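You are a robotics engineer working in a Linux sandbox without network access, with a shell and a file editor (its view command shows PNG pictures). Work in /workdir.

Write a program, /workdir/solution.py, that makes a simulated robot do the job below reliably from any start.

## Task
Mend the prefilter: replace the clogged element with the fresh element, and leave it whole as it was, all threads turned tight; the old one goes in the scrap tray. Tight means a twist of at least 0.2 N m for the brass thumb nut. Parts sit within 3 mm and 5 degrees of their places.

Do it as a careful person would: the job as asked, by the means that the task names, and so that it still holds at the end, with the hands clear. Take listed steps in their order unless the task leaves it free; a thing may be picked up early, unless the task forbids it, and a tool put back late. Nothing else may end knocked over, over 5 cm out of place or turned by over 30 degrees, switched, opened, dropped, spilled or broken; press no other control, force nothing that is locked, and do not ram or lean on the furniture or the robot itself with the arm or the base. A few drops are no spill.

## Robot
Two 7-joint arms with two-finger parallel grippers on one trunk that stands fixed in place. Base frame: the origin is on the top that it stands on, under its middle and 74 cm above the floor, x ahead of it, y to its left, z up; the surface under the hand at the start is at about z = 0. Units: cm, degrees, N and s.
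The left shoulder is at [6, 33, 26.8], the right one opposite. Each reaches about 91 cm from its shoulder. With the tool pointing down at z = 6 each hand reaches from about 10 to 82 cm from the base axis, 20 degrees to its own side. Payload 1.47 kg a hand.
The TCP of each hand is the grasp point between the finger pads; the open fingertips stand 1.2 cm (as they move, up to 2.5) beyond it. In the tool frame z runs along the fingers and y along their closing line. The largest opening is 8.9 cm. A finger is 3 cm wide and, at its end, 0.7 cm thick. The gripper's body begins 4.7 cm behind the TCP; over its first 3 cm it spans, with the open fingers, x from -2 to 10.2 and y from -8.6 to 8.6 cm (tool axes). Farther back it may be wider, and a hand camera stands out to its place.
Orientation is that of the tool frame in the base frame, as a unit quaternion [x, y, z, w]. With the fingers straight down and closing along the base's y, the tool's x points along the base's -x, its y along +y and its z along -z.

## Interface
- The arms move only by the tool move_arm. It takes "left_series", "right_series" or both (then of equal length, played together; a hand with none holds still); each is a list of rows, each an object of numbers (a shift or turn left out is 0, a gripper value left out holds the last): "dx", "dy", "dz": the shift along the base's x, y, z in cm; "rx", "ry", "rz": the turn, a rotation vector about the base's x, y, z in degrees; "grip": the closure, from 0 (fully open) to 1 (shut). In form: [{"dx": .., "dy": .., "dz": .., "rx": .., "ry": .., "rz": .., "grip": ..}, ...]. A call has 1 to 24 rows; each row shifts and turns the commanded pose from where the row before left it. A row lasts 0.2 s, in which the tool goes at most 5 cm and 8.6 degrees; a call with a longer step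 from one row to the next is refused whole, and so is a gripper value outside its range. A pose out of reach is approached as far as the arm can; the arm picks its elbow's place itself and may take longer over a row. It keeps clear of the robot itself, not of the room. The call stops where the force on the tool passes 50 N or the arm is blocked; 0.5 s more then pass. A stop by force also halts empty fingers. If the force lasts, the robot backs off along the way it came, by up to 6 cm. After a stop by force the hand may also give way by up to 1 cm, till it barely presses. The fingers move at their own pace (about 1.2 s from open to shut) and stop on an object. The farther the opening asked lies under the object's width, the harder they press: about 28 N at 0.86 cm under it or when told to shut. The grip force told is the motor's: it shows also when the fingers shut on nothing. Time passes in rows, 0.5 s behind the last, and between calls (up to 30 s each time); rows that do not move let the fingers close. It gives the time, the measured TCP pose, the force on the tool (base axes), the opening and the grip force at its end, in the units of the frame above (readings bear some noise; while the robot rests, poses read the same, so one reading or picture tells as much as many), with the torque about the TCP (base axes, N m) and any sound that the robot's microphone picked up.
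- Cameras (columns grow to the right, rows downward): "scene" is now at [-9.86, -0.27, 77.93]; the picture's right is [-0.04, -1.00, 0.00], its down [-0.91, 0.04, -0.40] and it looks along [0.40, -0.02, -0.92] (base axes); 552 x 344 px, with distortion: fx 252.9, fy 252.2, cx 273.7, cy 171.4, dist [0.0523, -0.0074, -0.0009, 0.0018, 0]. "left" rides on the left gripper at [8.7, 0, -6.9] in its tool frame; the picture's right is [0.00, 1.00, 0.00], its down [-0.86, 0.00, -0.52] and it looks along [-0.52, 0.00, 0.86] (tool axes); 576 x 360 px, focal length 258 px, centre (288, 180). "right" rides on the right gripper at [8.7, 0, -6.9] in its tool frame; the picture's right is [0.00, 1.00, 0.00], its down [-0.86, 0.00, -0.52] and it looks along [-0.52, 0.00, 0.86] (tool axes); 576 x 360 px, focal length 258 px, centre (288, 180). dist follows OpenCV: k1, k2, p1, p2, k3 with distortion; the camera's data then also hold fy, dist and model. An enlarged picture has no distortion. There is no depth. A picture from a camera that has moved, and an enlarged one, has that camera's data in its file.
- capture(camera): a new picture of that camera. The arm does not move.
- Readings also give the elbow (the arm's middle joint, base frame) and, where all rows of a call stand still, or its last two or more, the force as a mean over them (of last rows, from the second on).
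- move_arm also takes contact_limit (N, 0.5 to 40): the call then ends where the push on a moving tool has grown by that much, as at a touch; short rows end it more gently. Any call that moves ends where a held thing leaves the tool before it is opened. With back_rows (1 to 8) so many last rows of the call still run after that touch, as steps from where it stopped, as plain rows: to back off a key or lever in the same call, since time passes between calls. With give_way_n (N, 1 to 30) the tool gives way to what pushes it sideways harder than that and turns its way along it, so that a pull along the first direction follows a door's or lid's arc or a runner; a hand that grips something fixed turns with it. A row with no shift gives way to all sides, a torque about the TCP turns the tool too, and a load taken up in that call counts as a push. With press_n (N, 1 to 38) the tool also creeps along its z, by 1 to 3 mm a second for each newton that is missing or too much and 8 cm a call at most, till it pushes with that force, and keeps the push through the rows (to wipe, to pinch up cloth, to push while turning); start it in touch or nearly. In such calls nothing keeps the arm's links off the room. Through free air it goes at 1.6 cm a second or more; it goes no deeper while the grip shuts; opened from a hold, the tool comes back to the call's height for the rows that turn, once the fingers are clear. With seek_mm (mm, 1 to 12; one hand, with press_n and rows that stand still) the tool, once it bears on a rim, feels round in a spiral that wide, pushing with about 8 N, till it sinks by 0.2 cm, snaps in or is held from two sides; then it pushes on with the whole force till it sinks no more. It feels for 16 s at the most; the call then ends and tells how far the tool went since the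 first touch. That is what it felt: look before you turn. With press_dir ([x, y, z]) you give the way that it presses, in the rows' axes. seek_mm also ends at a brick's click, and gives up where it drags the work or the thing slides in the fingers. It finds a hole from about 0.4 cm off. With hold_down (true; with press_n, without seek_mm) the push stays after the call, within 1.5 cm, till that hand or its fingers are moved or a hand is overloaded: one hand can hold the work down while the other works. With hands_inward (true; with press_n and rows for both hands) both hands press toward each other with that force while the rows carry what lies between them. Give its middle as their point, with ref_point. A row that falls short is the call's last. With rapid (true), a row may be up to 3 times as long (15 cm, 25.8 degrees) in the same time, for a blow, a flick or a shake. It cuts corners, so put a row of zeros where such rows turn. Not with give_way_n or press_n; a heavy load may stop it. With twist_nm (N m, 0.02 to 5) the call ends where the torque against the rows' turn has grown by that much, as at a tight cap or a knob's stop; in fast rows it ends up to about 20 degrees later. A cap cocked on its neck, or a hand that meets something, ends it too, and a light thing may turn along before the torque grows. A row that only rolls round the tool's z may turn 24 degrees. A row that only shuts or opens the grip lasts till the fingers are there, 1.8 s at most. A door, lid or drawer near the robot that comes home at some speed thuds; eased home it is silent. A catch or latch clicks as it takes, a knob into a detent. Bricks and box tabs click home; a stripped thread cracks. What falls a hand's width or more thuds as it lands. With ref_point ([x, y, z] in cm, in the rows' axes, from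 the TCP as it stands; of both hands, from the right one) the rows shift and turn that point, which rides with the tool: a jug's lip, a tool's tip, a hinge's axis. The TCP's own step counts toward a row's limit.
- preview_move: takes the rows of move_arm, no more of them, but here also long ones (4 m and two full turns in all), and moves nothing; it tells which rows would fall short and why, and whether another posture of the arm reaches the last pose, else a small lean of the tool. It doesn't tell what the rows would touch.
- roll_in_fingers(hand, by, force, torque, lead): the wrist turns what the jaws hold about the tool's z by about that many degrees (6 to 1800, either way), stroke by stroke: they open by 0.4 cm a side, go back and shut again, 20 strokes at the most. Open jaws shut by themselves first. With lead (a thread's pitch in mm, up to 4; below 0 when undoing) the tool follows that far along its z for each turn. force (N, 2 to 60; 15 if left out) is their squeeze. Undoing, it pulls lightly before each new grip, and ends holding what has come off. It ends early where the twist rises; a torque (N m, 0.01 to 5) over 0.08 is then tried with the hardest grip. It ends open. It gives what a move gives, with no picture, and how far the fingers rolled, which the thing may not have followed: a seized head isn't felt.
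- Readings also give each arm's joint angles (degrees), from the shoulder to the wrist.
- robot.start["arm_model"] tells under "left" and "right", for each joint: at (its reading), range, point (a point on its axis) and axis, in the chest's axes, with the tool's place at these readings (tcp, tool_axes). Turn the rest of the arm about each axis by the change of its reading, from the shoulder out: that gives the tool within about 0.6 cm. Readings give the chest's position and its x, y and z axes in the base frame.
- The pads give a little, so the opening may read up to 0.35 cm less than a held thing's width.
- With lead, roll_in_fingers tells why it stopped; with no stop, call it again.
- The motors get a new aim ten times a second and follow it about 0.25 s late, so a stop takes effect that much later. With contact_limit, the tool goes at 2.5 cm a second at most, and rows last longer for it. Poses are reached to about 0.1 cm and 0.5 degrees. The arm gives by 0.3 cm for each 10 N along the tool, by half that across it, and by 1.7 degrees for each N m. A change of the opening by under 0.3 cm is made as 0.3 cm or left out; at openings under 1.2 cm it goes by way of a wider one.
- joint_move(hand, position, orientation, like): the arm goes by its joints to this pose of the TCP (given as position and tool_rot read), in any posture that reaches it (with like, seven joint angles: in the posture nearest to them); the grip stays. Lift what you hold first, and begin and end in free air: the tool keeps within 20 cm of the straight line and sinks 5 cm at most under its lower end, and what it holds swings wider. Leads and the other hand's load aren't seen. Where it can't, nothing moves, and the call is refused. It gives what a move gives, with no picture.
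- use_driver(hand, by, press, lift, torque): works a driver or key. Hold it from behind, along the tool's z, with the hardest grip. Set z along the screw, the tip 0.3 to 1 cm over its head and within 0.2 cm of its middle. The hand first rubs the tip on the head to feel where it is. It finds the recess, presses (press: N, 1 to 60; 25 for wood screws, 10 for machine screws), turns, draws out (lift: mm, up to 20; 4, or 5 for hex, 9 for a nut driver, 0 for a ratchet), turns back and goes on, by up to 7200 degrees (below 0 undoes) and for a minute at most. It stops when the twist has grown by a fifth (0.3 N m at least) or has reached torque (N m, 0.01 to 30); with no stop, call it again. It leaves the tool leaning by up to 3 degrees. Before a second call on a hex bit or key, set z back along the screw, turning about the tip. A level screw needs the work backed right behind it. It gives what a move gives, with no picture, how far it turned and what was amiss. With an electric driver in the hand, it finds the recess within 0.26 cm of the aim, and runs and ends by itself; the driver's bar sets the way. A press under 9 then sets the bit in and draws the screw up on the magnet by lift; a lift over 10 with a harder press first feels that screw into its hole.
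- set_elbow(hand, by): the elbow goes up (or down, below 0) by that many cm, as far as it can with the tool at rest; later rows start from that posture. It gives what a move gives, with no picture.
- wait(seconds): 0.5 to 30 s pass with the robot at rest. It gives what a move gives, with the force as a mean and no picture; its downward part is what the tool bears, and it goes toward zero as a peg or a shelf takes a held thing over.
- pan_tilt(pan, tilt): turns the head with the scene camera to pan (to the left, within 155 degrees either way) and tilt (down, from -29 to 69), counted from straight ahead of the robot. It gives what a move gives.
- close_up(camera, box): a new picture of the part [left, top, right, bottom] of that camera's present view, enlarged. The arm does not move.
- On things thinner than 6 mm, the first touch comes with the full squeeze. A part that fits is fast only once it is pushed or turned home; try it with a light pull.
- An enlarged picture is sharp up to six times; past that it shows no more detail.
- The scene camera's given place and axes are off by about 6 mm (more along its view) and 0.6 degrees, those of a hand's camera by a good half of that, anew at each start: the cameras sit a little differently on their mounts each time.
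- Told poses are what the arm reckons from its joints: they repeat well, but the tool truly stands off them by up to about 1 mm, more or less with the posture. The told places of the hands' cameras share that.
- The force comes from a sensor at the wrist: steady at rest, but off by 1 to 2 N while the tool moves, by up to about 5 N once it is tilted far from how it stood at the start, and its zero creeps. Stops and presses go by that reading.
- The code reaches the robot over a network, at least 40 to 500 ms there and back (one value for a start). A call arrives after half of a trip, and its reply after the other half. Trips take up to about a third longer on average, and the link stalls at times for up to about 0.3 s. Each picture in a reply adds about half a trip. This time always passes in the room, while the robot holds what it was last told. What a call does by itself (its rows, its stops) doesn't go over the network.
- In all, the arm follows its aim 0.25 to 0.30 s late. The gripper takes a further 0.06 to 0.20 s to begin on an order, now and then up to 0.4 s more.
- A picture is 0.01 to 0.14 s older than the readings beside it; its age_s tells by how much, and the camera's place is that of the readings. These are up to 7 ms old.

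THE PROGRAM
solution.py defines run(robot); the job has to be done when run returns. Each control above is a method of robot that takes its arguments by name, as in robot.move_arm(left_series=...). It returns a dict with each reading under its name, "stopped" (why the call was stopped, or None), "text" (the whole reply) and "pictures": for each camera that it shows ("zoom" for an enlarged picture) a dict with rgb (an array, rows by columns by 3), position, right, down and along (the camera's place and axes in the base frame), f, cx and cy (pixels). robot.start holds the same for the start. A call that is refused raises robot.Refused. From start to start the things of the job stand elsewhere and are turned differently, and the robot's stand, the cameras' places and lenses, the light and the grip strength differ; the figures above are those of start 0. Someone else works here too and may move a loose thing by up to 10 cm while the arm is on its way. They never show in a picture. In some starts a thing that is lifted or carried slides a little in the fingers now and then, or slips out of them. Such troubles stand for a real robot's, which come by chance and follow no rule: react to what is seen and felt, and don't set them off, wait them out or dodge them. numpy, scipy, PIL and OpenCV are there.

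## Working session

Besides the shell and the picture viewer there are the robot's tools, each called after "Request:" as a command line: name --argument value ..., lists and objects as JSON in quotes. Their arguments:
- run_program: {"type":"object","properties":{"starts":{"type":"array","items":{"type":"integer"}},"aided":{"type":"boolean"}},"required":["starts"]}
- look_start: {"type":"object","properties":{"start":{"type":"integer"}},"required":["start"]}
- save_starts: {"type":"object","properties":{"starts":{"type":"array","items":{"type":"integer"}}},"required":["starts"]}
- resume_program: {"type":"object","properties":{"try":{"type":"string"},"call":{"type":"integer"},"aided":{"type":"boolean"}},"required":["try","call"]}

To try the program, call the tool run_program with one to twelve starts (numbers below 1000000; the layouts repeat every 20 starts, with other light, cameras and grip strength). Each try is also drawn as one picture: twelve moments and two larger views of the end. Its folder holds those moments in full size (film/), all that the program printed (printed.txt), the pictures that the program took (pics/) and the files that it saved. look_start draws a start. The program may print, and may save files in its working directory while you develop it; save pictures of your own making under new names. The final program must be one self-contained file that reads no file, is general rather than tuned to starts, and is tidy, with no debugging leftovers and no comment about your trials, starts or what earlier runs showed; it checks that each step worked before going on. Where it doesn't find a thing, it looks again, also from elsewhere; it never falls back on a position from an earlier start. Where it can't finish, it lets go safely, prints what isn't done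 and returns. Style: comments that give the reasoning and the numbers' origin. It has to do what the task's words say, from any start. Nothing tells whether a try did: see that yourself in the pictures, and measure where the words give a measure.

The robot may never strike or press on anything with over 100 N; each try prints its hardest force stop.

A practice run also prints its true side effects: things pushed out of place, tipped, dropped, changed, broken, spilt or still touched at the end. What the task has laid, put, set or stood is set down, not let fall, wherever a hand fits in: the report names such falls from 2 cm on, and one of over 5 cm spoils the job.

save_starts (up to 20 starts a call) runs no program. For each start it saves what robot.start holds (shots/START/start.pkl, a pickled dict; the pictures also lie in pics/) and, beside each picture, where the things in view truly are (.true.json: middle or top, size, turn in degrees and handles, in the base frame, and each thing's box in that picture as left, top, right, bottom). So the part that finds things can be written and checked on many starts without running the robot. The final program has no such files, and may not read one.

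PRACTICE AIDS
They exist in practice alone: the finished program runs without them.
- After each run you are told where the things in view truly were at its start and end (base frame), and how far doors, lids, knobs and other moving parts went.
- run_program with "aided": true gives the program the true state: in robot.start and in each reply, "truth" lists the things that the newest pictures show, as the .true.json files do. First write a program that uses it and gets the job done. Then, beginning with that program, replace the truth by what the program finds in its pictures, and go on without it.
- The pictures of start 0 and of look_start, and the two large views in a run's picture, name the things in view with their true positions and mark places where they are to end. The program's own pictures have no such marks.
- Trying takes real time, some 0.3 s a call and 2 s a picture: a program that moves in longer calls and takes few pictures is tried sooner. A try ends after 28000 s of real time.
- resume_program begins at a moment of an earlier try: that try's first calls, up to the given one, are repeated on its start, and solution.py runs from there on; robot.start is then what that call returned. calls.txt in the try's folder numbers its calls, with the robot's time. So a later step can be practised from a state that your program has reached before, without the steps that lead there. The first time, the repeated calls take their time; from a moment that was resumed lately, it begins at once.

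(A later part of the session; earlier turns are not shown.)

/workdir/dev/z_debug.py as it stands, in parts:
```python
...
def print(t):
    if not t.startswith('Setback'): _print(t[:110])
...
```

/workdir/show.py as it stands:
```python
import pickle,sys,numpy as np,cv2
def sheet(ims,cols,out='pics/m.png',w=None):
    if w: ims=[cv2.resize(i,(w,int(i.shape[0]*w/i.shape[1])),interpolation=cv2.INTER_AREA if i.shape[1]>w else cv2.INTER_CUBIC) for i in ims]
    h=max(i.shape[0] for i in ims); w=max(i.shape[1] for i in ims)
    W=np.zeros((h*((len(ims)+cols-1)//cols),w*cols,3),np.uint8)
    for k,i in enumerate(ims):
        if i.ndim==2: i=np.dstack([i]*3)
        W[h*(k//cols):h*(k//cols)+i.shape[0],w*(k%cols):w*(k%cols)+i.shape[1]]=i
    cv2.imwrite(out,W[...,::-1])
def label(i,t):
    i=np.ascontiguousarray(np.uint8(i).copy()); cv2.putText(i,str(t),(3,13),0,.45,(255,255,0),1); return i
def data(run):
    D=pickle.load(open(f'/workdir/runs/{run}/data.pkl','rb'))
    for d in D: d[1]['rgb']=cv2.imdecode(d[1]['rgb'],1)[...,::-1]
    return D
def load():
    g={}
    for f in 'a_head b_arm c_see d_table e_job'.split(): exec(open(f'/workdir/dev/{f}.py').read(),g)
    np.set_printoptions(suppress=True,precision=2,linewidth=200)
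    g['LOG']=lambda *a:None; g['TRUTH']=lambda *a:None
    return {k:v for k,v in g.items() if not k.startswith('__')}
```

```bash
cd /workdir && python3 sm.py 034 2200
```

```text
== 034_start12  259  394.2 Not done: take the first nut off; take the second nut off; take the co
||
  86 DROP(31,13,18) ex-100!(31,13,0.9,t0) ex-30!(28,6,1.0,t90) ex-22!(28,10,12.4,t50) [148 the first nut is not in sight] ex-100!(31,13,0.9,t0) ex-11!(31,9,2.3,t85) [205 the first nut is not in sight] ex-100!(31,13,0.9,t0) ex-30!(28,6,1.8,t90) [259 the first nut is not in sight]
== 034_start13  979 1712.2 The filter is mended.
||p | p | G p | G 
  175 DROP(25,1,26) ex+23t90 ex+22t90 [199 something is in the fingers' way] ex+20t89 g p ex+24t89 | ex+29 G i ex+13 | ex+36 G 
  312 DROP(33,-0,24) ex-20!(29,-4,2.3,t89) ex+10t180 g p ex+12!(27,10,6.5,t0) ex+29!(37,-16,3.5,t180) g90 p ex+15t89 g p ex+21t90 g90 p+0.8 ex+17t90 ex+16t90 g p ex+27t90 g90 p [513 the cover does not stand up] ex+12 ex+24t90 ex+27t90 g <563  gap 12.08> p <564  gap 12.08> ex+27t90 g90 p ex+39 G i | ex+31 G i i | ex+31 G 
  721 DROP(32,19,18) ex-100!(32,19,0.9,t0) ex+31!(14,21,0.8,t180) g77 p ex+27t50 g50 p ex+31 G i ||ex+23t89 |
== 034_start14  657 1371.5 Not done: fit the second nut; tighten the nuts; see that the clogged e
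||p | 
  132 DROP(34,17,18) ex-100!(35,17,0.9,t0) exL+29!(56,37,1.0,t180) g pL | G p | G p ex+22!(17,-12,3.0,t0) | ex+30!(13,13,2.6,t0) G 
  260 DROP(13,13,20) ex+29!(14,12,2.6,t-1) ex+29!(14,12,2.5,t-1) G i ex+12!(27,10,6.6,t-1) | ex+36!(40,-9,3.7,t0) G 
  336 DROP(33,1,24) ex-23!(36,-1,4.4,t180) ex+6!(46,-17,2.4,t90) ex-8!(23,7,1.5,t90) g p ex+12!(26,10,6.5,t0) ex+18!(38,-5,2.6,t88) g p ex+23!(42,-7,2.3,t89) g90 p ex+37!(41,-7,3.7,t1) G i | ex+31!(31,-2,1.1,t5) G i | ex+29!(35,22,0.8,t180) g77 <579  gap 11.95> <579 the right forearm leant on something, up to 165 N | stopped in r> [579 stopped in row 8 (right hand): the arm was blocked (] <581  gap 11.26> <583  gap 12.93> <583 the right forearm leant on something, up to 138 N | stopped in r> [583 stopped in row 2 (right hand): the arm was blocked (] <585  gap 12.52> <586  gap 13.00> <586 the right forearm leant on something, up to 91 N | stopped in ro> [586 stopped in row 1 (right hand): the arm was blocked (] <588  gap 12.59> <588 the right forearm leant on something, up to 72 N | stopped in ro> [588 stopped in row 1 (right hand): the arm was blocked (] <590  gap 13.02> <590 the right forearm leant on something, up to 92 N | stopped in ro> [590 stopped in row 2 (right hand): the arm was blocked (] <592  gap 11.96> <592 the right forearm leant on something, up to 81 N | stopped in ro> [592 stopped in row 1 (right hand): the arm was blocked (] <594  gap 11.96> <594 the right forearm leant on  ...... <649  gap 12.01> <649 the right forearm leant on something, up to 35 N | stopped in ro> [649 stopped in row 2 (right hand): the arm was blocked (] <651  gap 12.01> <651 the right forearm leant on something, up to 44 N | stopped in ro> [651 stopped in row 1 (right hand): the arm was blocked (] <653  gap 11.94> <653 the right forearm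 leant on something, up to 60 N | stopped in ro> [653 stopped in row 1 (right hand): the arm was blocked (] <655  gap 11.89> <655 the right forearm leant on something, up to 46 N | stopped in ro> [655 stopped in row 2 (right hand): the arm was blocked (] <657  gap 11.95> <657 the right forearm leant on something, up to 53 N | stopped in ro> [657 stopped in row 2 (right hand): the arm was blocked (]
== 034_start24  675 1301.1 Not done: take the cover off; put the clogged element in the tray; fit
||p | p | G 
  155 DROP(34,2,24) ex-24!(36,-0,4.3,t181) ex+7t19 ex+1!(27,9,8.4,t-3 e0.7 t19) ex+5!(27,9,8.4,t-5 e0.6 t19) <207 stopped in row 1 (right hand): the held thing left the tool; the> g [207 the fingers missed the cover] ex+7!(27,9,8.4,t-5 e0.7 t19) ex+8t19 ex+5t19 <256 stopped in row 1 (right hand): the held thing left the tool; the> g [256 the fingers missed the cover] ex+8t19 ex+11t19 ex+7t19 g <314 stopped in row 5 (left hand): the held thing left the tool; the > ex+13t19 g [340 the fingers missed the cover] ex+8t19 ex+7!(28,9,8.6,t-2 e0.6 t19) ex+7t19 g [390 the fingers missed the cover] ex+8t19 ex+12t19 ex+6t19 g [438 the fingers missed the cover] ex+10t19 ex+16t19 ex+7!(28,9,8.6,t-5 e0.7 t19) g ex+8t19 ex+9t19 ex+7t19 g [548 the fingers missed the cover] ex+7t19 ex+12t19 ex+8t19 g [595 the fingers missed the cover] ex+11t19 g [617 the fingers missed the cover] ex+7t19 ex+10t19 ex+7t19 g
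== 034_start27  952 1578.5 Not done: fit the second nut; tighten the nuts; see that the clogged e
||
  86 DROP(26,-1,18) ex-100!(26,-1,0.9,t0) ex+29!(31,-2,0.9,t181) g p | 
  165 DROP(34,17,18) ex-100!(34,17,0.9,t0) ex+29!(41,24,0.9,t180) g77 ex-100!(40,14,0.9,t0) ex+29t180 g77 p | [265 something is in the fingers' way] ex+8!(26,11,10.1,t0 e0.6 t7) ex+6t7 ex+6t7 g <306 stopped in row 9 (right hand): the held thing left the tool; the> ex+13 g <330 stopped in row 6 (right hand): the held thing left the tool; the> ex+27 G p | G p ex+24 | ex+29 G i ex+13 | ex+25 G 
  471 DROP(35,23,24) ex+26 G p ex+13 ex+26 G i | ex+28t180 g77 p+0.6 ex+31 ex+31 G i [661 there is no nut on the stud] ex+29 i | ex+20t90 g ex-100!(41,17,0.9,t0) ex-1!(15,-3,3.4,t90) [834 the second nut is not in sight] ex-100!(41,17,0.9,t0) ex-1!(15,-3,2.8,t90) [890 the second nut is not in sight] ex-100!(41,17,0.9,t0) ex-3!(15,-3,3.0,t90) [952 the second nut is not in sight]
== 034_start31 1915 3223.0 The filter is mended.
||<89 stopped in row 4 (right hand): the held thing left the tool; the> ex-100!(35,21,0.9,t0) ex+19t90 g p | p | G 
  199 DROP(29,-4,24) ex-12!(29,-8,3.6,t179) ex+22!(30,-11,3.5,t181) g p | G p ex+24 | ex+29 G 
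  313 DROP(15,11,20) ex-16!(13,8,2.8,t26 e1.8 t89) ex+23t89 g p ex+24t89 g90 p ex+29 G i ex+13 | ex+19t180 g77 p ex+25t90 g p ex+18t90 g90 p+0.8 ex+25t90 ex+25t90 g p ex+18t90 g p+1.2 [592 the cover does not stand up] ex+11 ex+17t90 g p ex+19t90 g p ex+19t90 g p ex+19t90 g p ex+19t90 g p [746 the cover does not stand up] ex+11 ex+15t90 g <782 stopped in row 4 (right hand): the held thing left the tool; the> ex+12t90 ex+12t90 g p ex+12 ex+18t90 g p ex+18t90 g <878 stopped in row 4 (right hand): the held thing left the tool; the> ex+19t90 ex+19t90 g p ex+13 ex+22t90 g90 p ex+31 G i i i i i i i [1036 the cover does not go in] p+0.7 ex+13 ex+32 G [1076 the fingers missed the cover] ex+13 ex+6!(26,-21,4.3,t30 e1.7 t0) ex+38 [1125 the place is out of reach] ex+12 ex+39 G i | ex+24t90 g90 p ex+32 G 
  1228 DROP(28,29,18) ex-100!(28,29,0.9,t0) ex-3t180 ex+2!(16,-11,2.8,t90) ex-25!(32,14,12.4,t-3) ex-22!(31,14,11.8,t0) ex+2!(16,-12,4.8,t47) <1340  gap 13.15> <1341  gap 13.14> ex-5!(16,-12,3.9,t90) <1344  gap 12.52> <1345  gap 12.57> g pL+3.2 ex-0!(13,2,1.0,t50) ex+2t180 ex-13!(23,5,12.2,t90) g77 p ex+21t90 g p ex+21t90 g90 p ex+31 G i i i i i i i [1606 the first nut does not go in] p ex+31 G i | ex+31 G i ||ex-100!(18,-12,2.5,t0) ex+28 [1864 the clogged element is not inside the tray] ex+28 G p ex+23 |
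```

```bash
cd /workdir && cat fl.sh; sh fl.sh 034_start14 555 590 260
```

```text
#!/bin/sh
# fl.sh run from to [width]
awk -v a=${2:-0} -v b=${3:-99999} '$1>=a && $1<=b' runs/$1/log.txt | grep -vE "guesses|\? preview|stops so far|! [a-z_]* *[Tt]he hardest press| rise |  grips|go_over|centred" | cut -c1-${4:-170}
 565 1156.4 examine second nut right 0.29 [35.34 22.43 0.83 -21.86 180.00 0.00] TRUE none ((0.28 180) (0.23 0) (0.23 0) (0.17 39) (0.17 50) (0.17 42) (0.17 42))
 574 1177.9 grip second nut 2.56 [0.00 -0.70 -0.10] False 77 [66.00 51.00 -13.00 75.00 27.00 64.00 50.00]
 579 1192.0    ! elbow     gap 11.95
 579 1192.0    ! move_arm the right forearm leant on something, up to 165 N | stopped in row 8 (right hand): the arm was blocked (forearm on something outside); the commanded pose is now the measured one
 579 1192.0 TROUBLE stopped in row 8 (right hand): the arm was blocked (forearm on something outside); the commanded pose is now the measured one
 581 1196.4    ! elbow     gap 11.26
 583 1200.6    ! elbow     gap 12.93
 583 1200.6    ! move_arm the right forearm leant on something, up to 138 N | stopped in row 2 (right hand): the arm was blocked (forearm on something outside); the commanded pose is now the measured one
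 583 1200.6 TROUBLE stopped in row 2 (right hand): the arm was blocked (forearm on something outside); the commanded pose is now the measured one
 585 1205.1    ! elbow     gap 12.52
 586 1207.1    ! elbow     gap 13.00
 586 1207.1    ! move_arm the right forearm leant on something, up to 91 N | stopped in row 1 (right hand): the arm was blocked (forearm on something outside); the commanded pose is now the measured one
 586 1207.1 TROUBLE stopped in row 1 (right hand): the arm was blocked (forearm on something outside); the commanded pose is now the measured one
 588 1212.4    ! elbow     gap 12.59
 588 1212.4    ! move_arm the right forearm leant on something, up to 72 N | stopped in row 1 (right hand): the arm was blocked (forearm on something outside); the commanded pose is now the measured one
 588 1212.4 TROUBLE stopped in row 1 (right hand): the arm was blocked (forearm on something outside); the commanded pose is now the measured one
 590 1217.9    ! elbow     gap 13.02
 590 1217.9    ! move_arm the right forearm leant on something, up to 92 N | stopped in row 2 (right hand): the arm was blocked (forearm on something outside); the commanded pose is now the measured one
 590 1217.9 TROUBLE stopped in row 2 (right hand): the arm was blocked (forearm on something outside); the commanded pose is now the measured one
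```

View /workdir/runs/034_start14/film.png

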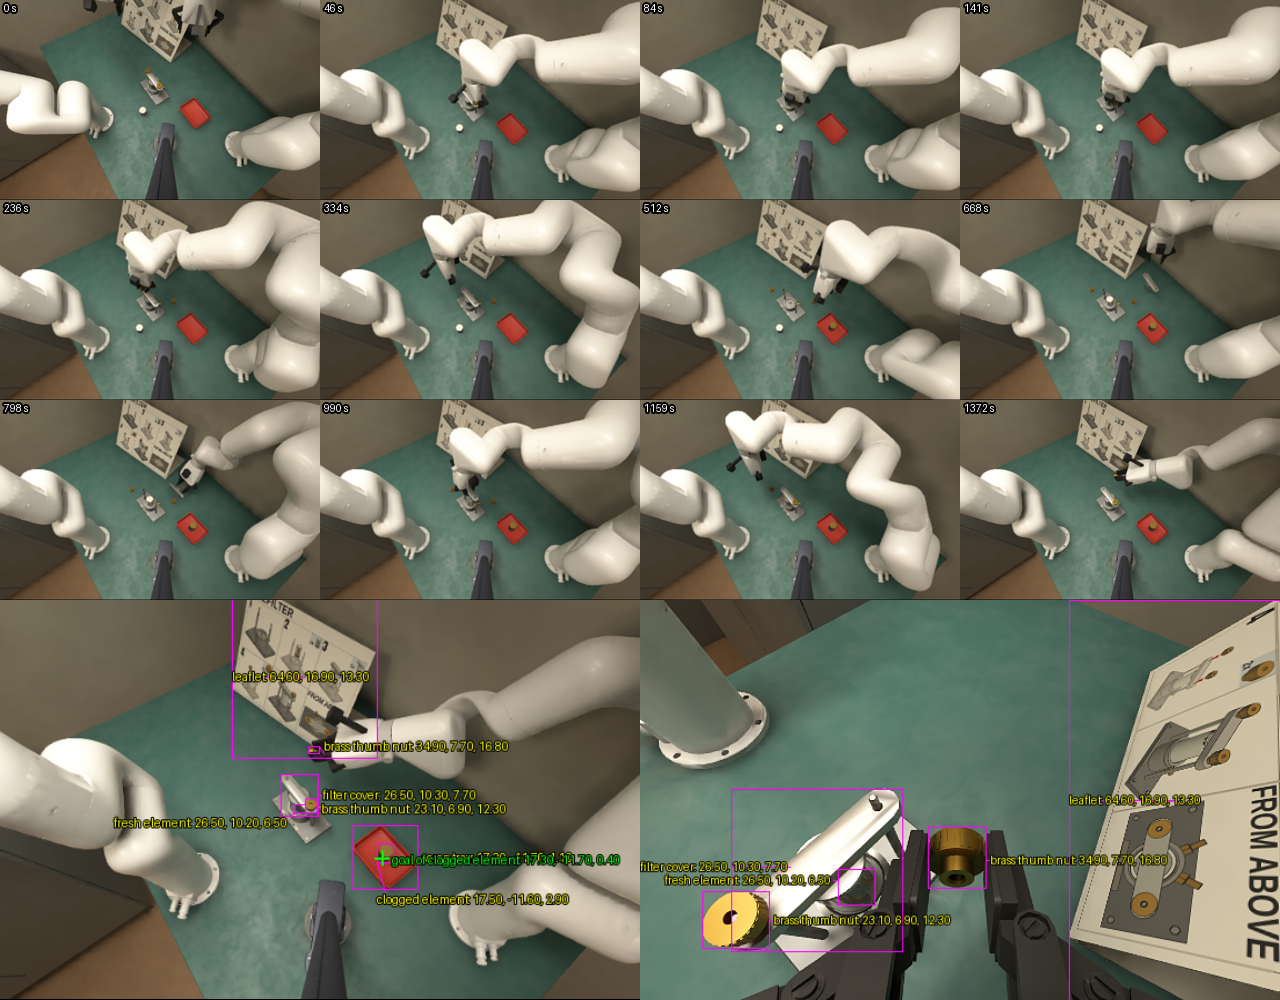

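```bash
cd /workdir && awk '$1>=565 && $1<=583' runs/034_start14/log.txt | grep -v guesses | cut -c1-260; ls runs/034_start14; sed -n '574,582p' runs/034_start14/calls.txt | cut -c1-400
```

```text
 565 1156.4 examine second nut right 0.29 [35.34 22.43 0.83 -21.86 180.00 0.00] TRUE none ((0.28 180) (0.23 0) (0.23 0) (0.17 39) (0.17 50) (0.17 42) (0.17 42))
 565 1156.4   grips ((0.31 -69 -15 77) (0.40 66 -15 77) (0.69 -84 -15 77) (0.74 -54 -15 77))
 566 1156.4 go_over 0 ([35.98 22.35 2.95] -6.86 -15) z 17.55 2
 574 1177.9 grip second nut 2.56 [0.00 -0.70 -0.10] False 77 [66.00 51.00 -13.00 75.00 27.00 64.00 50.00]
 576 1180.7 go_over 0 ([38.18 4.17 2.55] 80.19 62) z 18.38 2
 579 1192.0    ! elbow     gap 11.95
 579 1192.0    ! move_arm the right forearm leant on something, up to 165 N | stopped in row 8 (right hand): the arm was blocked (forearm on something outside); the commanded pose is now the measured one
 579 1192.0 TROUBLE stopped in row 8 (right hand): the arm was blocked (forearm on something outside); the commanded pose is now the measured one
 580 1192.0 go_over 0 ([38.18 4.17 2.55] 80.19 62) z 17.78 2
 581 1196.4    ! elbow     gap 11.26
 583 1200.6    ! elbow     gap 12.93
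 583 1200.6    ! move_arm the right forearm leant on something, up to 138 N | stopped in row 2 (right hand): the arm was blocked (forearm on something outside); the commanded pose is now the measured one
 583 1200.6 TROUBLE stopped in row 2 (right hand): the arm was blocked (forearm on something outside); the commanded pose is now the measured one
calls.txt
data.pkl
film
film.png
log.txt
pics
printed.txt
solution.py
574 1177.9 s move_arm
575 1180.7 s move_arm
576 1183.9 s preview_move
577 1185.6 s move_arm
578 1188.1 s move_arm
579 1192.0 s move_arm
580 1195.3 s preview_move
581 1196.4 s move_arm
582 1198.2 s set_elbow
```

```bash
cd /workdir && python3 - <<'E'
from PIL import Image
ims=[Image.open(f'runs/034_start{s}/film.png') for s in (12,24,27)]
W=1280
out=Image.new('RGB',(W,1200))
for k,im in enumerate(ims): out.paste(im.crop((0,600,1280,1000)),(0,400*k))
out.save('pics/m.png')
E
sh fl.sh 034_start24 150 262 200; sh fl.sh 034_start27 740 835 200
```

```text
 151  356.7 grip cover 2.79 [0.60 0.50 2.20] True 0.00 [64.00 9.00 1.00 123.00 0.00 48.00 20.00]
 155  364.5 INJECT [33.99 2.22 23.55] -0.16
 156  366.1 TROUBLE it slipped out of the fingers
 165  376.6 examine cover right -0.24 [35.73 -0.41 4.35 101.75 180.62 0.00] (TRUE (27.00 9.60 8.70) -135.00 19) ((-0.25 57) (-0.30 52) (-0.33 52))
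 183  405.7 examine cover right 0.07 [27.31 9.20 8.45 133.73 -6.98 0.00] (TRUE (27.00 9.60 8.70) -135.00 19) ((0.06 -4) (0.04 0) (-0.15 -6) (-0.15 3) (-0.19 0) (-0.22 51) (-0.22 0))
 191  418.5 examine cover right 0.01 [27.30 9.01 8.45 138.29 -3.49 0.00] (TRUE (27.00 9.60 8.70) -135.00 19) ((0.00 -9) (-0.00 -3) (-0.09 89) (-0.15 88) (-0.16 53) (-0.17 0) (-0.20 127))
 199  432.1 examine cover right 0.05 [27.41 9.21 8.45 134.89 -4.65 0.00] (TRUE (27.00 9.60 8.70) -135.00 19) ((0.04 -5) (0.02 0) (-0.13 59) (-0.16 2) (-0.17 0) (-0.20 0) (-0.21 -1))
 207  451.2    ! move_arm stopped in row 1 (right hand): the held thing left the tool; the commanded pose is now the measured one
 207  451.2 grip cover 0.00 [-0.40 0.70 1.20] False 0.00 [39.00 6.00 25.00 124.00 -3.00 49.00 21.00]
 207  451.2 TROUBLE the fingers missed the cover
 221  474.0 examine cover right 0.07 [27.40 9.17 8.45 137.22 -4.65 0.00] (TRUE (27.10 9.70 8.70) -135.00 19) ((0.07 -5) (0.06 -2) (0.05 0) (-0.16 50) (-0.18 0) (-0.21 -2) (-0.21 1))
 240  505.9 examine cover right 0.08 [27.33 9.30 8.63 133.48 -8.68 0.00] (TRUE (27.10 9.70 8.70) -135.00 19) ((0.07 -6) (0.03 0) (-0.11 95) (-0.17 55) (-0.18 131) (-0.18 1) (-0.18 51))
 248  520.0 examine cover right 0.05 [27.24 9.40 8.70 132.40 -9.84 0.00] (TRUE (27.10 9.70 8.70) -135.00 19) ((0.04 -5) (0.04 -2) (-0.15 90) (-0.20 88) (-0.20 48) (-0.21 0) (-0.22 0))
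 256  539.2    ! move_arm stopped in row 1 (right hand): the held thing left the tool; the commanded pose is now the measured one
 256  539.2 grip cover 0.00 [-1.10 1.00 1.10] False 0.00 [38.00 7.00 26.00 124.00 -3.00 50.00 21.00]
 256  539.2 TROUBLE the fingers missed the cover
 749 1328.9 DONE fit the first nut
 760 1340.5 examine second nut right 0.20 [41.38 16.20 1.37 54.54 90.00 0.00] (TRUE (41.40 16.20 1.30) -34.00 90) ((0.19 90) (0.09 0) (0.07 50) (0.07 50) (0.06 50) (0.04 185) (0.04 180))
 767 1356.2 grip second nut 2.53 [-0.40 0.00 -0.20] False 0 [44.00 42.00 12.00 92.00 -12.00 47.00 7.00]
 773 1367.6 TROUBLE it slipped out of the fingers
 783 1377.2 examine second nut right -1.00 [41.29 16.88 0.90 0.00 0.00 0.00] (TRUE (23.10 6.90 12.30) -15.00 0) ()
 801 1395.2 examine second nut right -0.01 [14.74 -2.95 3.41 170.10 90.00 0.00] (TRUE (23.10 6.90 12.30) -15.00 0) ((-0.03 90) (-0.04 14) (-0.06 87) (-0.06 61) (-0.09 50) (-0.12 140) (-0.12 148))
 834 1436.9 TROUBLE the second nut is not in sight
```

View /workdir/pics/m.png

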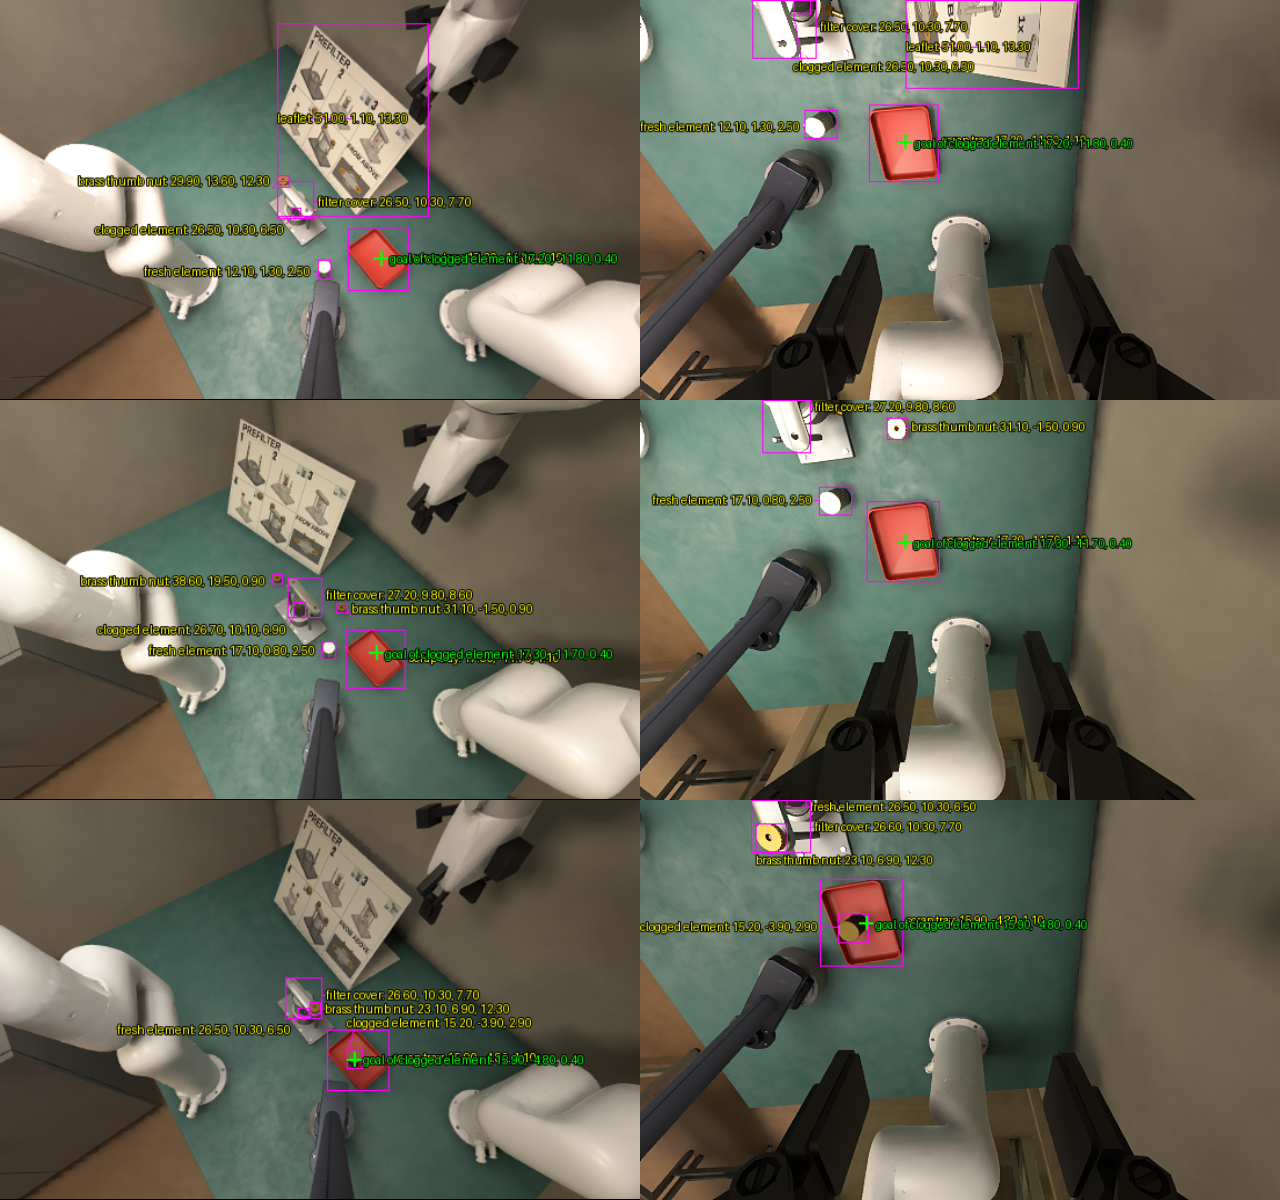

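```bash
cd /workdir && sh fl.sh 034_start27 245 335 180; echo; awk '$1>=380 && $1<=620' runs/034_start13/log.txt | grep -E "examine|grip|put_down|TROUBLE|elbow" | cut -c1-190
```

```text
 247  459.1 grip second nut 2.56 [0.00 0.20 0.40] False 77 [38.00 36.00 19.00 102.00 -19.00 60.00 -9.00]
 254  480.3 put_down second nut right [41.50 16.50 1.46] -0.04 0.00 62 [39.00 52.00 17.00 130.00 2.00 -62.00 -15.00] 3.99
 259  492.5 DONE take the second nut off
 265  499.5 TROUBLE something is in the fingers' way
 275  510.8 examine cover right 0.08 [26.01 10.60 10.05 136.14 0.00 0.00] (TRUE (26.60 10.50 9.80) -132.00 7) ((0.06 1) (0.05 0) (0.04 -1) (0.04 2) (-0.08 -1) (-0.08 -2) (-0.16 0))
 291  534.1 examine cover right 0.06 [26.35 10.40 9.80 133.73 2.33 0.00] (TRUE (26.60 10.50 9.80) -132.00 7) ((0.06 2) (0.06 -1) (-0.07 0) (-0.14 59) (-0.14 93) (-0.14 -5) (-0.22 5
 299  545.8 examine cover right 0.06 [26.06 10.40 10.04 136.22 2.33 0.00] (TRUE (26.60 10.50 9.80) -132.00 7) ((0.05 0) (0.03 0) (0.03 5) (0.02 -3) (-0.00 4) (-0.09 -2) (-0.17 0))
 305  560.2 grip cover 2.79 [3.80 -4.30 1.10] False 0.00 [39.00 8.00 27.00 122.00 -5.00 52.00 22.00]
 306  562.9    ! move_arm stopped in row 9 (right hand): the held thing left the tool; the commanded pose is now the measured one
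 306  562.9 TROUBLE it slipped out of the fingers
 318  577.1 examine cover right 0.13 [26.56 10.26 7.70 1.16 -1.71 0.00] (TRUE (26.50 10.20 7.70) -89.00 0) ((0.13 -1) (0.13 1) (0.13 1) (0.12 0) (0.09 -3) (0.03 0) (-0.12 90))
 324  590.8 grip cover 2.79 [0.00 0.40 0.20] False 0.00 [41.00 10.00 25.00 124.00 -6.00 48.00 -23.00]
 330  602.7    ! move_arm stopped in row 6 (right hand): the held thing left the tool; the commanded pose is now the measured one
 330  602.7 TROUBLE it slipped out of the fingers

 386  694.9 grip cover 4.80 [0.50 0.30 -1.10] False 90 [25.00 6.00 20.00 145.00 -46.00 50.00 -38.00]
 395  718.9 put_down cover right [35.50 -9.00 2.40] 0.08 -62.64 57 [-26.00 -73.00 117.00 152.00 37.00 21.00 81.00] 4.55
 408  737.5 examine cover right 0.15 [35.50 -8.77 2.40 338.56 90.00 0.54] (TRUE (35.60 -8.80 2.40) 69.00 89) ((0.15 90) (0.06 113) (0.05 124) (0.05 124) (0.03 63) (-0.09 91) (-0.10 179))
 408  737.5   grips ((1.75 -61 -33 90) (2.57 29 0 0.00) (2.76 -61 0 0) (3.01 -61 25 0))
 414  755.4 grip cover 1.20 [0.30 -0.10 -0.30] False 0.00 [47.00 4.00 -15.00 151.00 3.00 25.00 -39.00]
 420  772.3 put_down cover right [34.00 -13.50 2.40] 0.21 82.85 0.00 [52.00 4.00 -24.00 151.00 4.00 25.00 -86.00] -0.12
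 431  785.0 examine cover right 0.21 [33.84 -13.04 2.45 20.18 90.00 -10.46] (TRUE (33.90 -13.10 2.40) 110.00 90) ((0.21 89) (0.13 114) (0.13 114) (0.11 72) (-0.06 90) (-0.08 180) (-0.11 130)
 431  785.0   grips ((1.48 -15 -33 90) (2.39 -15 0 0) (2.64 75 0 0.00) (2.66 75 0 0.00))
 437  804.3 grip cover 4.68 [0.40 -0.20 1.20] False 90 [37.00 20.00 -5.00 127.00 9.00 66.00 6.00]
 444  823.0 put_down cover right [40.00 -10.50 3.70] 0.81 -60.82 57 [9.00 28.00 50.00 143.00 -92.00 76.00 159.00] -0.39
 458  841.4 examine cover right 0.17 [45.08 -13.89 2.15 303.01 90.00 6.98] (TRUE (45.00 -13.90 2.40) 36.00 90) ((0.12 89) (-0.02 50) (-0.02 50) (-0.09 123) (-0.14 95) (-0.15 128) (-0.16 134)
 464  850.0 examine cover right 0.16 [45.27 -13.73 2.23 304.09 90.00 9.30] (TRUE (45.00 -13.90 2.40) 36.00 90) ((0.15 91) (0.03 127) (0.03 125) (-0.05 53) (-0.08 0) (-0.10 56) (-0.11 -2))
 464  850.0   grips ((1.69 97 0 0) (1.94 97 -25 0) (2.82 -83 45 0) (2.86 -83 25 0))
 470  868.0 grip cover 4.68 [0.20 0.20 -0.30] False 0 [44.00 14.00 -16.00 137.00 8.00 30.00 -101.00]
 481  893.1 put_down cover right [41.50 -9.00 2.40] 0.11 -103.31 0 [38.00 13.00 -6.00 138.00 3.00 29.00 101.00] 1.20
 494  908.6 examine cover right 0.27 [41.11 -9.43 2.25 108.89 91.16 1.16] (TRUE (41.20 -9.40 2.40) -161.00 90) ((0.26 91) (0.20 110) (0.19 111) (-0.04 180) (-0.05 55) (-0.07 181) (-0.07 53))
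 494  908.6   grips ((1.37 75 -33 90) (1.65 75 0 0) (2.33 -105 25 0) (2.35 75 -25 0))
 500  927.0 grip cover 4.80 [1.00 0.00 -0.70] False 90 [47.00 22.00 -2.00 126.00 -36.00 54.00 -36.00]
 508  949.4 put_down cover right [41.50 -9.00 3.70] -0.09 -60.78 57 [-56.00 -51.00 114.00 144.00 -41.00 19.00 134.00] -1.40
 513  960.3 TROUBLE the cover does not stand up
 527  977.3 examine fresh element right 0.12 [26.51 10.29 6.50 -2.90 0.00 0.00] (TRUE (26.60 10.30 6.50) 111.00 0) ((0.12 0) (-0.11 74) (-0.13 80) (-0.18 90) (-0.21 40) (-0.24 40) (-0.24 90)
 537  990.5 examine cover right 0.24 [44.40 -9.93 2.22 333.82 90.00 -10.46] (TRUE (44.40 -9.90 2.40) 64.00 90) ((0.23 90) (0.06 118) (0.06 121) (0.00 56) (-0.01 58) (-0.13 187) (-0.18 0))
 545 1002.5 examine cover right 0.27 [44.39 -9.78 2.35 332.58 91.78 -11.08] (TRUE (44.40 -9.90 2.40) 64.00 90) ((0.23 88) (0.10 117) (0.02 129) (-0.03 58) (-0.03 53) (-0.09 121) (-0.09 195))
 545 1002.5   grips ((1.87 -59 25 0) (3.16 -59 0 0) (4.50 -59 45 0) (5.22 31 0 0.00))
 554 1026.3 grip cover 4.68 [0.80 0.10 -1.30] False 0 [23.00 15.00 15.00 139.00 -61.00 30.00 120.00]
 563 1047.3    ! elbow     gap 12.08
 563 1047.3 put_down cover right [35.50 -12.00 2.40] 0.01 31.35 25 [121.00 -20.00 -91.00 168.00 31.00 -10.00 -70.00] 1.57
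 564 1048.5    ! elbow     gap 12.08
 577 1065.3 examine cover right 0.27 [35.85 -12.12 2.22 65.12 90.00 1.16] (TRUE (36.00 -12.10 2.40) 155.00 90) ((0.26 90) (0.19 107) (0.19 109) (0.05 71) (-0.04 178) (-0.05 88) (-0.07 182))
 577 1065.3   grips ((0.06 30 -33 90) (1.56 30 0 0) (1.81 30 -25 0) (1.81 30 25 0))
 584 1086.4 grip cover 4.77 [0.70 0.10 -0.10] False 90 [32.00 22.00 10.00 124.00 -18.00 66.00 -11.00]
 592 1107.1 put_down cover right [40.00 -10.50 3.70] 0.02 -60.82 57 [-47.00 -58.00 112.00 150.00 -18.00 14.00 118.00] -0.61
 606 1126.2 examine cover right 0.39 [40.08 -10.61 3.72 149.18 0.54 0.00] (TRUE (40.10 -10.60 3.70) 60.00 0) ((0.38 -1) (0.20 37) (0.19 37) (0.19 37) (-0.02 183) (-0.04 180) (-0.08 135))
 606 1126.2   grips ((0.08 26 0.00 0.00))
 616 1143.5 grip cover 2.79 [0.50 -0.30 0.20] True 0.00 [39.00 2.00 -6.00 140.00 0.00 38.00 -26.00]
```

```bash
cd /workdir && awk '$1>=385 && $1<=1125' runs/034_start31/log.txt | grep -E "examine cover|grip|put_down|TROUBLE|elbow|insert" | sed -e 's/((0\.[0-9][0-9] [0-9-]*) .*//' | cut -c1-150; cat t11.py
```

```text
 396  734.7   grips ((0.11 57 0.00 0.00) (0.14 72 0.00 0.00) (0.17 87 0.00 0.00) (0.18 42 0.00 0.00))
 408  755.0 grip fresh element 3.16 [0.00 0.20 -0.80] True 0.00 [69.00 16.00 10.00 131.00 -5.00 34.00 -54.00]
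 418  773.3 insert fresh element (0 0) True 0.04 [0.00 0.10 -0.70]
 442  804.0 examine cover right 0.19 [31.08 -22.46 3.63 97.10 178.84 0.00] (TRUE (31.00 -22.40 3.70) 8.00 180) 
 442  804.0   grips ((0.75 74 -15 77) (1.65 74 0 0) (1.84 74 -33 90) (2.60 -106 25 0))
 452  826.9 grip cover 4.81 [0.00 0.50 -0.70] False 77 [49.00 -14.00 -20.00 162.00 -28.00 41.00 -43.00]
 461  853.0 put_down cover right [29.50 -18.00 2.92] 0.01 -94.05 62 [-50.00 -37.00 125.00 145.00 -20.00 57.00 144.00] 23.01
 480  880.2 examine cover right 0.25 [29.40 -16.89 2.30 303.71 90.00 -6.98] (TRUE (29.30 -16.80 2.40) -148.00 90) 
 480  880.2   grips ((2.51 -1 0 0.00) (2.97 89 0 0) (2.98 -91 0 0) (3.70 89 25 0))
 487  898.6 grip cover 1.19 [0.10 -0.10 -1.10] False 0.00 [18.00 -19.00 12.00 174.00 10.00 24.00 -13.00]
 495  918.7 put_down cover right [13.00 1.50 2.40] 0.10 96.40 0.00 [59.00 7.00 13.00 146.00 -3.00 26.00 -94.00] 7.24
 508  934.6 examine cover right 0.18 [13.46 1.53 2.40 78.08 86.51 -8.06] (TRUE (12.90 1.50 2.40) -12.00 90) 
 508  934.6   grips ((1.36 0 -33 90) (3.05 0 -25 0) (3.06 0 0 0) (5.10 90 0 0.00))
 516  955.1 grip cover 4.75 [-0.90 1.10 0.80] False 90 [57.00 24.00 22.00 123.00 -8.00 68.00 7.00]
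 524  976.0 put_down cover right [31.00 -18.00 3.70] 0.76 -76.28 57 [-31.00 -48.00 110.00 158.00 -6.00 35.00 124.00] 4.34
 539  996.6 examine cover right 0.25 [33.57 -19.19 2.30 305.58 90.00 -11.08] (TRUE (33.60 -19.10 2.40) -144.00 90) 
 548 1009.2 examine cover right 0.25 [33.58 -19.06 2.40 306.04 90.00 -12.79] (TRUE (33.60 -19.10 2.40) -144.00 90) 
 548 1009.2   grips ((3.23 9 0 0.00) (3.71 -81 0 0) (3.74 99 0 0) (4.59 -81 25 0))
 555 1026.7 grip cover 1.16 [-0.10 -0.20 -0.90] False 0.00 [26.00 -11.00 -8.00 168.00 -4.00 22.00 -14.00]
 562 1044.1 put_down cover right [32.50 -15.00 2.40] -0.01 -46.74 0.00 [21.00 -13.00 18.00 170.00 10.00 23.00 40.00] 5.67
 575 1059.7 examine cover right 0.18 [32.20 -14.77 2.55 259.15 92.33 -6.98] (TRUE (32.20 -14.90 2.40) 169.00 90) 
 575 1059.7   grips ((2.60 -46 0 0.00) (8.17 -46 0 0.00) (17.22 44 0 0) (21.65 44 25 0))
 584 1081.1 grip cover 1.19 [0.00 -0.40 -1.10] False 0.00 [24.00 -13.00 16.00 170.00 9.00 23.00 41.00]
 590 1095.4 put_down cover right [32.50 -15.00 2.40] 1.25 -46.74 0.00 [24.00 -16.00 14.00 170.00 9.00 27.00 41.00] 5.28
 592 1099.5 TROUBLE the cover does not stand up
 614 1129.5 examine cover right 0.17 [31.93 -14.74 2.63 258.61 94.11 6.98] (TRUE (31.90 -14.90 2.40) 169.00 90) 
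 614 1129.5   grips ((2.60 -47 0 0.00) (7.28 -47 0 0.00) (16.60 43 0 0) (20.87 43 25 0))
 620 1146.8 grip cover 1.19 [-0.30 -0.40 -0.60] False 0.00 [24.00 -14.00 16.00 170.00 10.00 23.00 42.00]
 626 1161.9 put_down cover right [32.50 -15.00 2.40] 0.21 -46.74 0.00 [22.00 -13.00 16.00 170.00 9.00 24.00 41.00] 5.31
 642 1180.9 examine cover right 0.19 [32.63 -15.05 2.47 257.99 91.16 4.65] (TRUE (32.40 -15.10 2.40) 169.00 90) 
 642 1180.9   grips ((2.60 -46 0 0.00) (11.09 -46 0 0.00) (20.54 44 0 0) (25.10 44 25 0))
 651 1204.1 grip cover 1.19 [-0.20 0.10 -1.20] False 0.00 [26.00 -13.00 12.00 170.00 7.00 23.00 43.00]
 657 1219.4 put_down cover right [32.50 -15.00 2.40] 0.04 -46.74 0.00 [25.00 -13.00 13.00 170.00 8.00 23.00 42.00] 5.26
 670 1235.3 examine cover right 0.19 [32.57 -15.03 2.48 258.07 90.00 5.19] (TRUE (32.40 -15.10 2.40) 169.00 90) 
 670 1235.3   grips ((2.60 -46 0 0.00) (10.77 -46 0 0.00) (20.16 44 0 0) (24.73 44 25 0))
 679 1259.0 grip cover 1.19 [0.70 0.30 -1.10] False 0.00 [26.00 -13.00 12.00 170.00 7.00 23.00 43.00]
 685 1274.5 put_down cover right [32.50 -15.00 2.40] 0.05 -46.74 0.00 [27.00 -13.00 11.00 170.00 6.00 23.00 43.00] 5.25
 699 1291.2 examine cover right 0.19 [32.57 -15.00 2.40 257.99 92.33 4.65] (TRUE (32.30 -15.10 2.40) 169.00 90) 
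 699 1291.2   grips ((2.60 -46 0 0.00) (10.67 -46 0 0.00) (20.12 44 0 0) (24.68 44 25 0))
 708 1314.8 grip cover 1.19 [0.60 -0.10 -1.50] False 0.00 [29.00 -12.00 9.00 170.00 6.00 23.00 44.00]
 714 1330.0 put_down cover right [32.50 -15.00 2.40] 0.04 -46.74 0.00 [29.00 -13.00 9.00 170.00 5.00 23.00 43.00] 5.25
 729 1347.7 examine cover right 0.19 [32.35 -14.79 2.47 258.07 91.71 5.19] (TRUE (32.30 -14.90 2.40) 169.00 90) 
 729 1347.7   grips ((2.60 -47 0 0.00) (9.16 -47 0 0.00) (18.56 43 0 0) (23.14 43 25 0))
 738 1370.7 grip cover 1.19 [0.20 -0.50 -1.30] False 0.00 [30.00 -13.00 8.00 170.00 4.00 23.00 46.00]
 744 1386.0 put_down cover right [32.50 -15.00 2.40] 0.09 -46.74 0.00 [30.00 -13.00 7.00 170.00 4.00 23.00 44.00] 5.27
 746 1390.2 TROUBLE the cover does not stand up
 772 1426.3 examine cover right 0.15 [32.46 -15.00 2.35 259.23 90.00 5.81] (TRUE (32.50 -15.00 2.40) 169.00 90) 
 772 1426.3   grips ((2.59 -45 0 0.00) (9.91 -45 0 0.00) (18.62 45 0 0) (23.36 45 25 0))
 779 1444.8 grip cover 1.19 [0.20 -0.50 -1.10] False 0.00 [38.00 -12.00 -2.00 170.00 -1.00 23.00 48.00]
 782 1449.5 TROUBLE it slipped out of the fingers
 797 1466.3 examine cover right 0.12 [30.60 -12.01 2.37 286.32 92.33 -0.78] (TRUE (30.70 -12.10 2.40) -161.00 90) 
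 807 1481.9 examine cover right 0.12 [30.62 -12.21 2.30 287.56 91.16 5.81] (TRUE (30.70 -12.10 2.40) -161.00 90) 
 807 1481.9   grips ((5.22 -23 0 0.00) (10.08 -113 -33 90) (12.10 67 25 0) (13.62 -113 -25 0))
 814 1501.5 grip cover 1.19 [0.40 -0.40 -1.00] False 0.00 [50.00 -12.00 -14.00 169.00 -8.00 23.00 26.00]
 820 1517.4 put_down cover right [32.50 -15.00 2.40] 0.00 -46.74 0.00 [42.00 -12.00 -7.00 170.00 -4.00 22.00 50.00] 5.58
 842 1547.0 examine cover right 0.18 [32.92 -14.86 2.43 258.07 90.08 3.49] (TRUE (32.70 -14.90 2.40) 169.00 90) 
 842 1547.0   grips ((2.60 -46 0 0.00) (11.40 -46 0 0.00) (15.61 44 25 0) (21.04 44 0 0))
 849 1564.6 grip cover 1.19 [0.90 0.10 -1.30] False 0.00 [22.00 -12.00 16.00 169.00 9.00 23.00 42.00]
 855 1580.0 put_down cover right [32.50 -15.00 2.40] 0.13 -46.74 0.00 [23.00 -13.00 15.00 170.00 9.00 23.00 41.00] 5.29
 867 1593.9 examine cover right 0.18 [32.63 -14.97 2.47 257.99 90.00 4.11] (TRUE (32.30 -15.00 2.40) 169.00 90) 
 867 1593.9   grips ((2.60 -46 0 0.00) (10.80 -46 0 0.00) (20.29 44 0 0) (24.85 44 25 0))
 875 1616.5 grip cover 1.19 [0.70 -0.20 -1.20] False 0.00 [24.00 -13.00 14.00 169.00 8.00 23.00 43.00]
 878 1621.1 TROUBLE it slipped out of the fingers
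 894 1638.4 examine cover right 0.19 [25.22 -13.88 2.26 269.87 90.54 0.00] (TRUE (25.20 -14.00 2.40) -179.00 90) 
 902 1650.4 examine cover right 0.19 [25.38 -13.88 2.33 269.87 91.16 -2.33] (TRUE (25.20 -14.00 2.40) -179.00 90) 
 902 1650.4   grips ((4.22 -45 0 0.00) (5.40 45 0 0) (5.72 45 -25 0) (15.23 45 25 0))
 908 1667.7 grip cover 1.19 [0.80 -0.10 -0.80] False 0.00 [27.00 -10.00 8.00 167.00 4.00 23.00 32.00]
 917 1688.5 put_down cover right [13.00 1.50 2.40] 0.41 70.15 0.00 [71.00 8.00 12.00 144.00 -3.00 28.00 -68.00] 7.33
 936 1712.0 examine cover right 0.22 [13.47 1.19 2.32 63.96 92.87 11.63] (TRUE (13.40 1.40 2.40) -27.00 90) 
 936 1712.0   grips ((2.11 -14 -33 90) (3.25 -14 0 0) (3.26 -14 -25 0) (4.06 76 0 0.00))
 942 1730.6 grip cover 4.67 [0.90 1.10 8.20] False 90 [82.00 21.00 -8.00 125.00 9.00 67.00 4.00]
 951 1752.4 put_down cover right [31.00 -18.00 3.70] 0.09 -76.28 57 [20.00 20.00 46.00 151.00 -71.00 75.00 170.00] 4.32
 971 1780.3 examine cover right 0.31 [31.30 -18.16 3.70 148.56 0.54 0.00] (TRUE (31.30 -18.20 3.70) -121.00 0) 
 971 1780.3   grips ((11.15 28 0.00 0.00))
 985 1801.6 grip cover 2.81 [0.70 -0.40 -1.20] True 0.00 [37.00 -20.00 -7.00 163.00 -4.00 37.00 -25.00]
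 996 1822.1 insert cover (0 0) True 0.70 [0.60 0.10 -3.10]
1003 1834.2 insert cover (0.17 0) True 3.11 [0.70 0.10 -3.20]
1010 1847.3 insert cover (-0.17 0) True 0.65 [1.70 1.60 -3.00]
1016 1860.6 insert cover (0 0.15) True 0.67 [1.20 -0.60 -3.30]
1024 1875.8 insert cover (0 -0.15) True 0.65 [-0.30 0.20 -3.20]
1028 1885.0 insert cover (0.34 0) True 3.23 [0.80 0.00 -3.30]
1035 1896.0 insert cover (-0.34 0) True 3.10 [2.20 1.50 -2.20]
1036 1898.3 TROUBLE the cover does not go in
1042 1911.5 put_down cover right [31.00 -18.00 3.70] 0.67 -45.00 0.00 [25.00 -22.00 7.00 163.00 4.00 39.00 42.00] -0.35
1063 1939.9 examine cover right 0.32 [30.94 -18.03 3.63 76.29 0.00 0.00] (TRUE (30.90 -18.00 3.70) 166.00 0) 
1063 1939.9   grips ((0.09 -45 0.00 0.00))
1076 1959.5 grip cover 0.00 [0.80 -0.10 -1.70] True 0.00 [18.00 -21.00 14.00 163.00 8.00 38.00 38.00]
1076 1959.5 TROUBLE the fingers missed the cover
1101 1993.5 examine cover right 0.06 [26.32 -21.10 4.29 240.67 29.77 7.52] (TRUE (25.60 -22.50 3.70) 158.00 0) ((-0.06 173) (-0.07 47) (-0.19 95) (-0.
1110 2006.6 examine cover right 0.38 [25.50 -22.76 3.70 68.32 4.65 0.00] (TRUE (25.60 -22.50 3.70) 158.00 0) 
1117 2022.2   grips ((1.10 49 0.00 0.00))
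1125 2022.2 TROUBLE the place is out of reach
from show import *
import sys
D=data(sys.argv[1]); a,b=int(sys.argv[2]),int(sys.argv[3])
ims=[label(d[1]['rgb'],d[0]) for d in D if a<=d[0]<=b]
print(len(ims)); sheet(ims[:int(sys.argv[4]) if len(sys.argv)>4 else 12],3,w=576)
```

```bash
cd /workdir && cp -r dev old/dev_v3 && cat ed.py && python3 - <<'E'
import pickle, numpy as np
from scipy.spatial.transform import Rotation as R
s=pickle.load(open('shots/0/start.pkl','rb'))
m=s['arm_model']
print({k:(type(v), list(v) if isinstance(v,dict) else v) for k,v in m.items()})
print(m['right'])
E
```

```text
def sub(f,*pairs):
    s=open('/workdir/dev/'+f).read()
    for a,b in pairs:
        assert s.count(a)==1,(f,a,s.count(a))
        s=s.replace(a,b)
    open('/workdir/dev/'+f,'w').write(s)
def block(f,a,b,new):
    s=open('/workdir/dev/'+f).read()
    i=s.index(a); j=s.index(b,i) if b else len(s)
    open('/workdir/dev/'+f,'w').write(s[:i]+new+s[j:])
{'left': (<class 'dict'>, ['at', 'range', 'point', 'axis', 'slides', 'tcp', 'tool_axes']), 'right': (<class 'dict'>, ['at', 'range', 'point', 'axis', 'slides', 'tcp', 'tool_axes'])}
{'at': [70.44, -15.27, -17.37, 107.79, -4.55, 86.8, -126.11], 'range': [[-175.0, 175.0], [-116.0, 118.0], [-175.0, 175.0], [-3.0, 181.0], [-175.0, 175.0], [-95.0, 178.0], [-175.0, 175.0]], 'point': [[6.0, -33.0, 0.0], [6.0, -33.0, 0.0], [3.42, -40.27, 28.27], [6.51, -36.24, 29.59], [27.41, -8.63, 35.4], [27.41, -8.63, 35.4], [31.89, -2.49, 25.71]], 'axis': [[0.0, 0.0, 1.0], [-0.9423, 0.3348, 0.0], [-0.0882, -0.2482, 0.9647], [-0.8028, 0.591, 0.0787], [0.5884, 0.8067, -0.0555], [-0.8079, 0.5893, -0.0006], [0.0007, 0.0, -1.0]], 'slides': [False, False, False, False, False, False, False], 'tcp': [31.9, -2.49, 10.73], 'tool_axes': [[-1.0, -0.0001, -0.0007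], [-0.0001, 1.0, 0.0], [0.0007, 0.0, -1.0]]}
```

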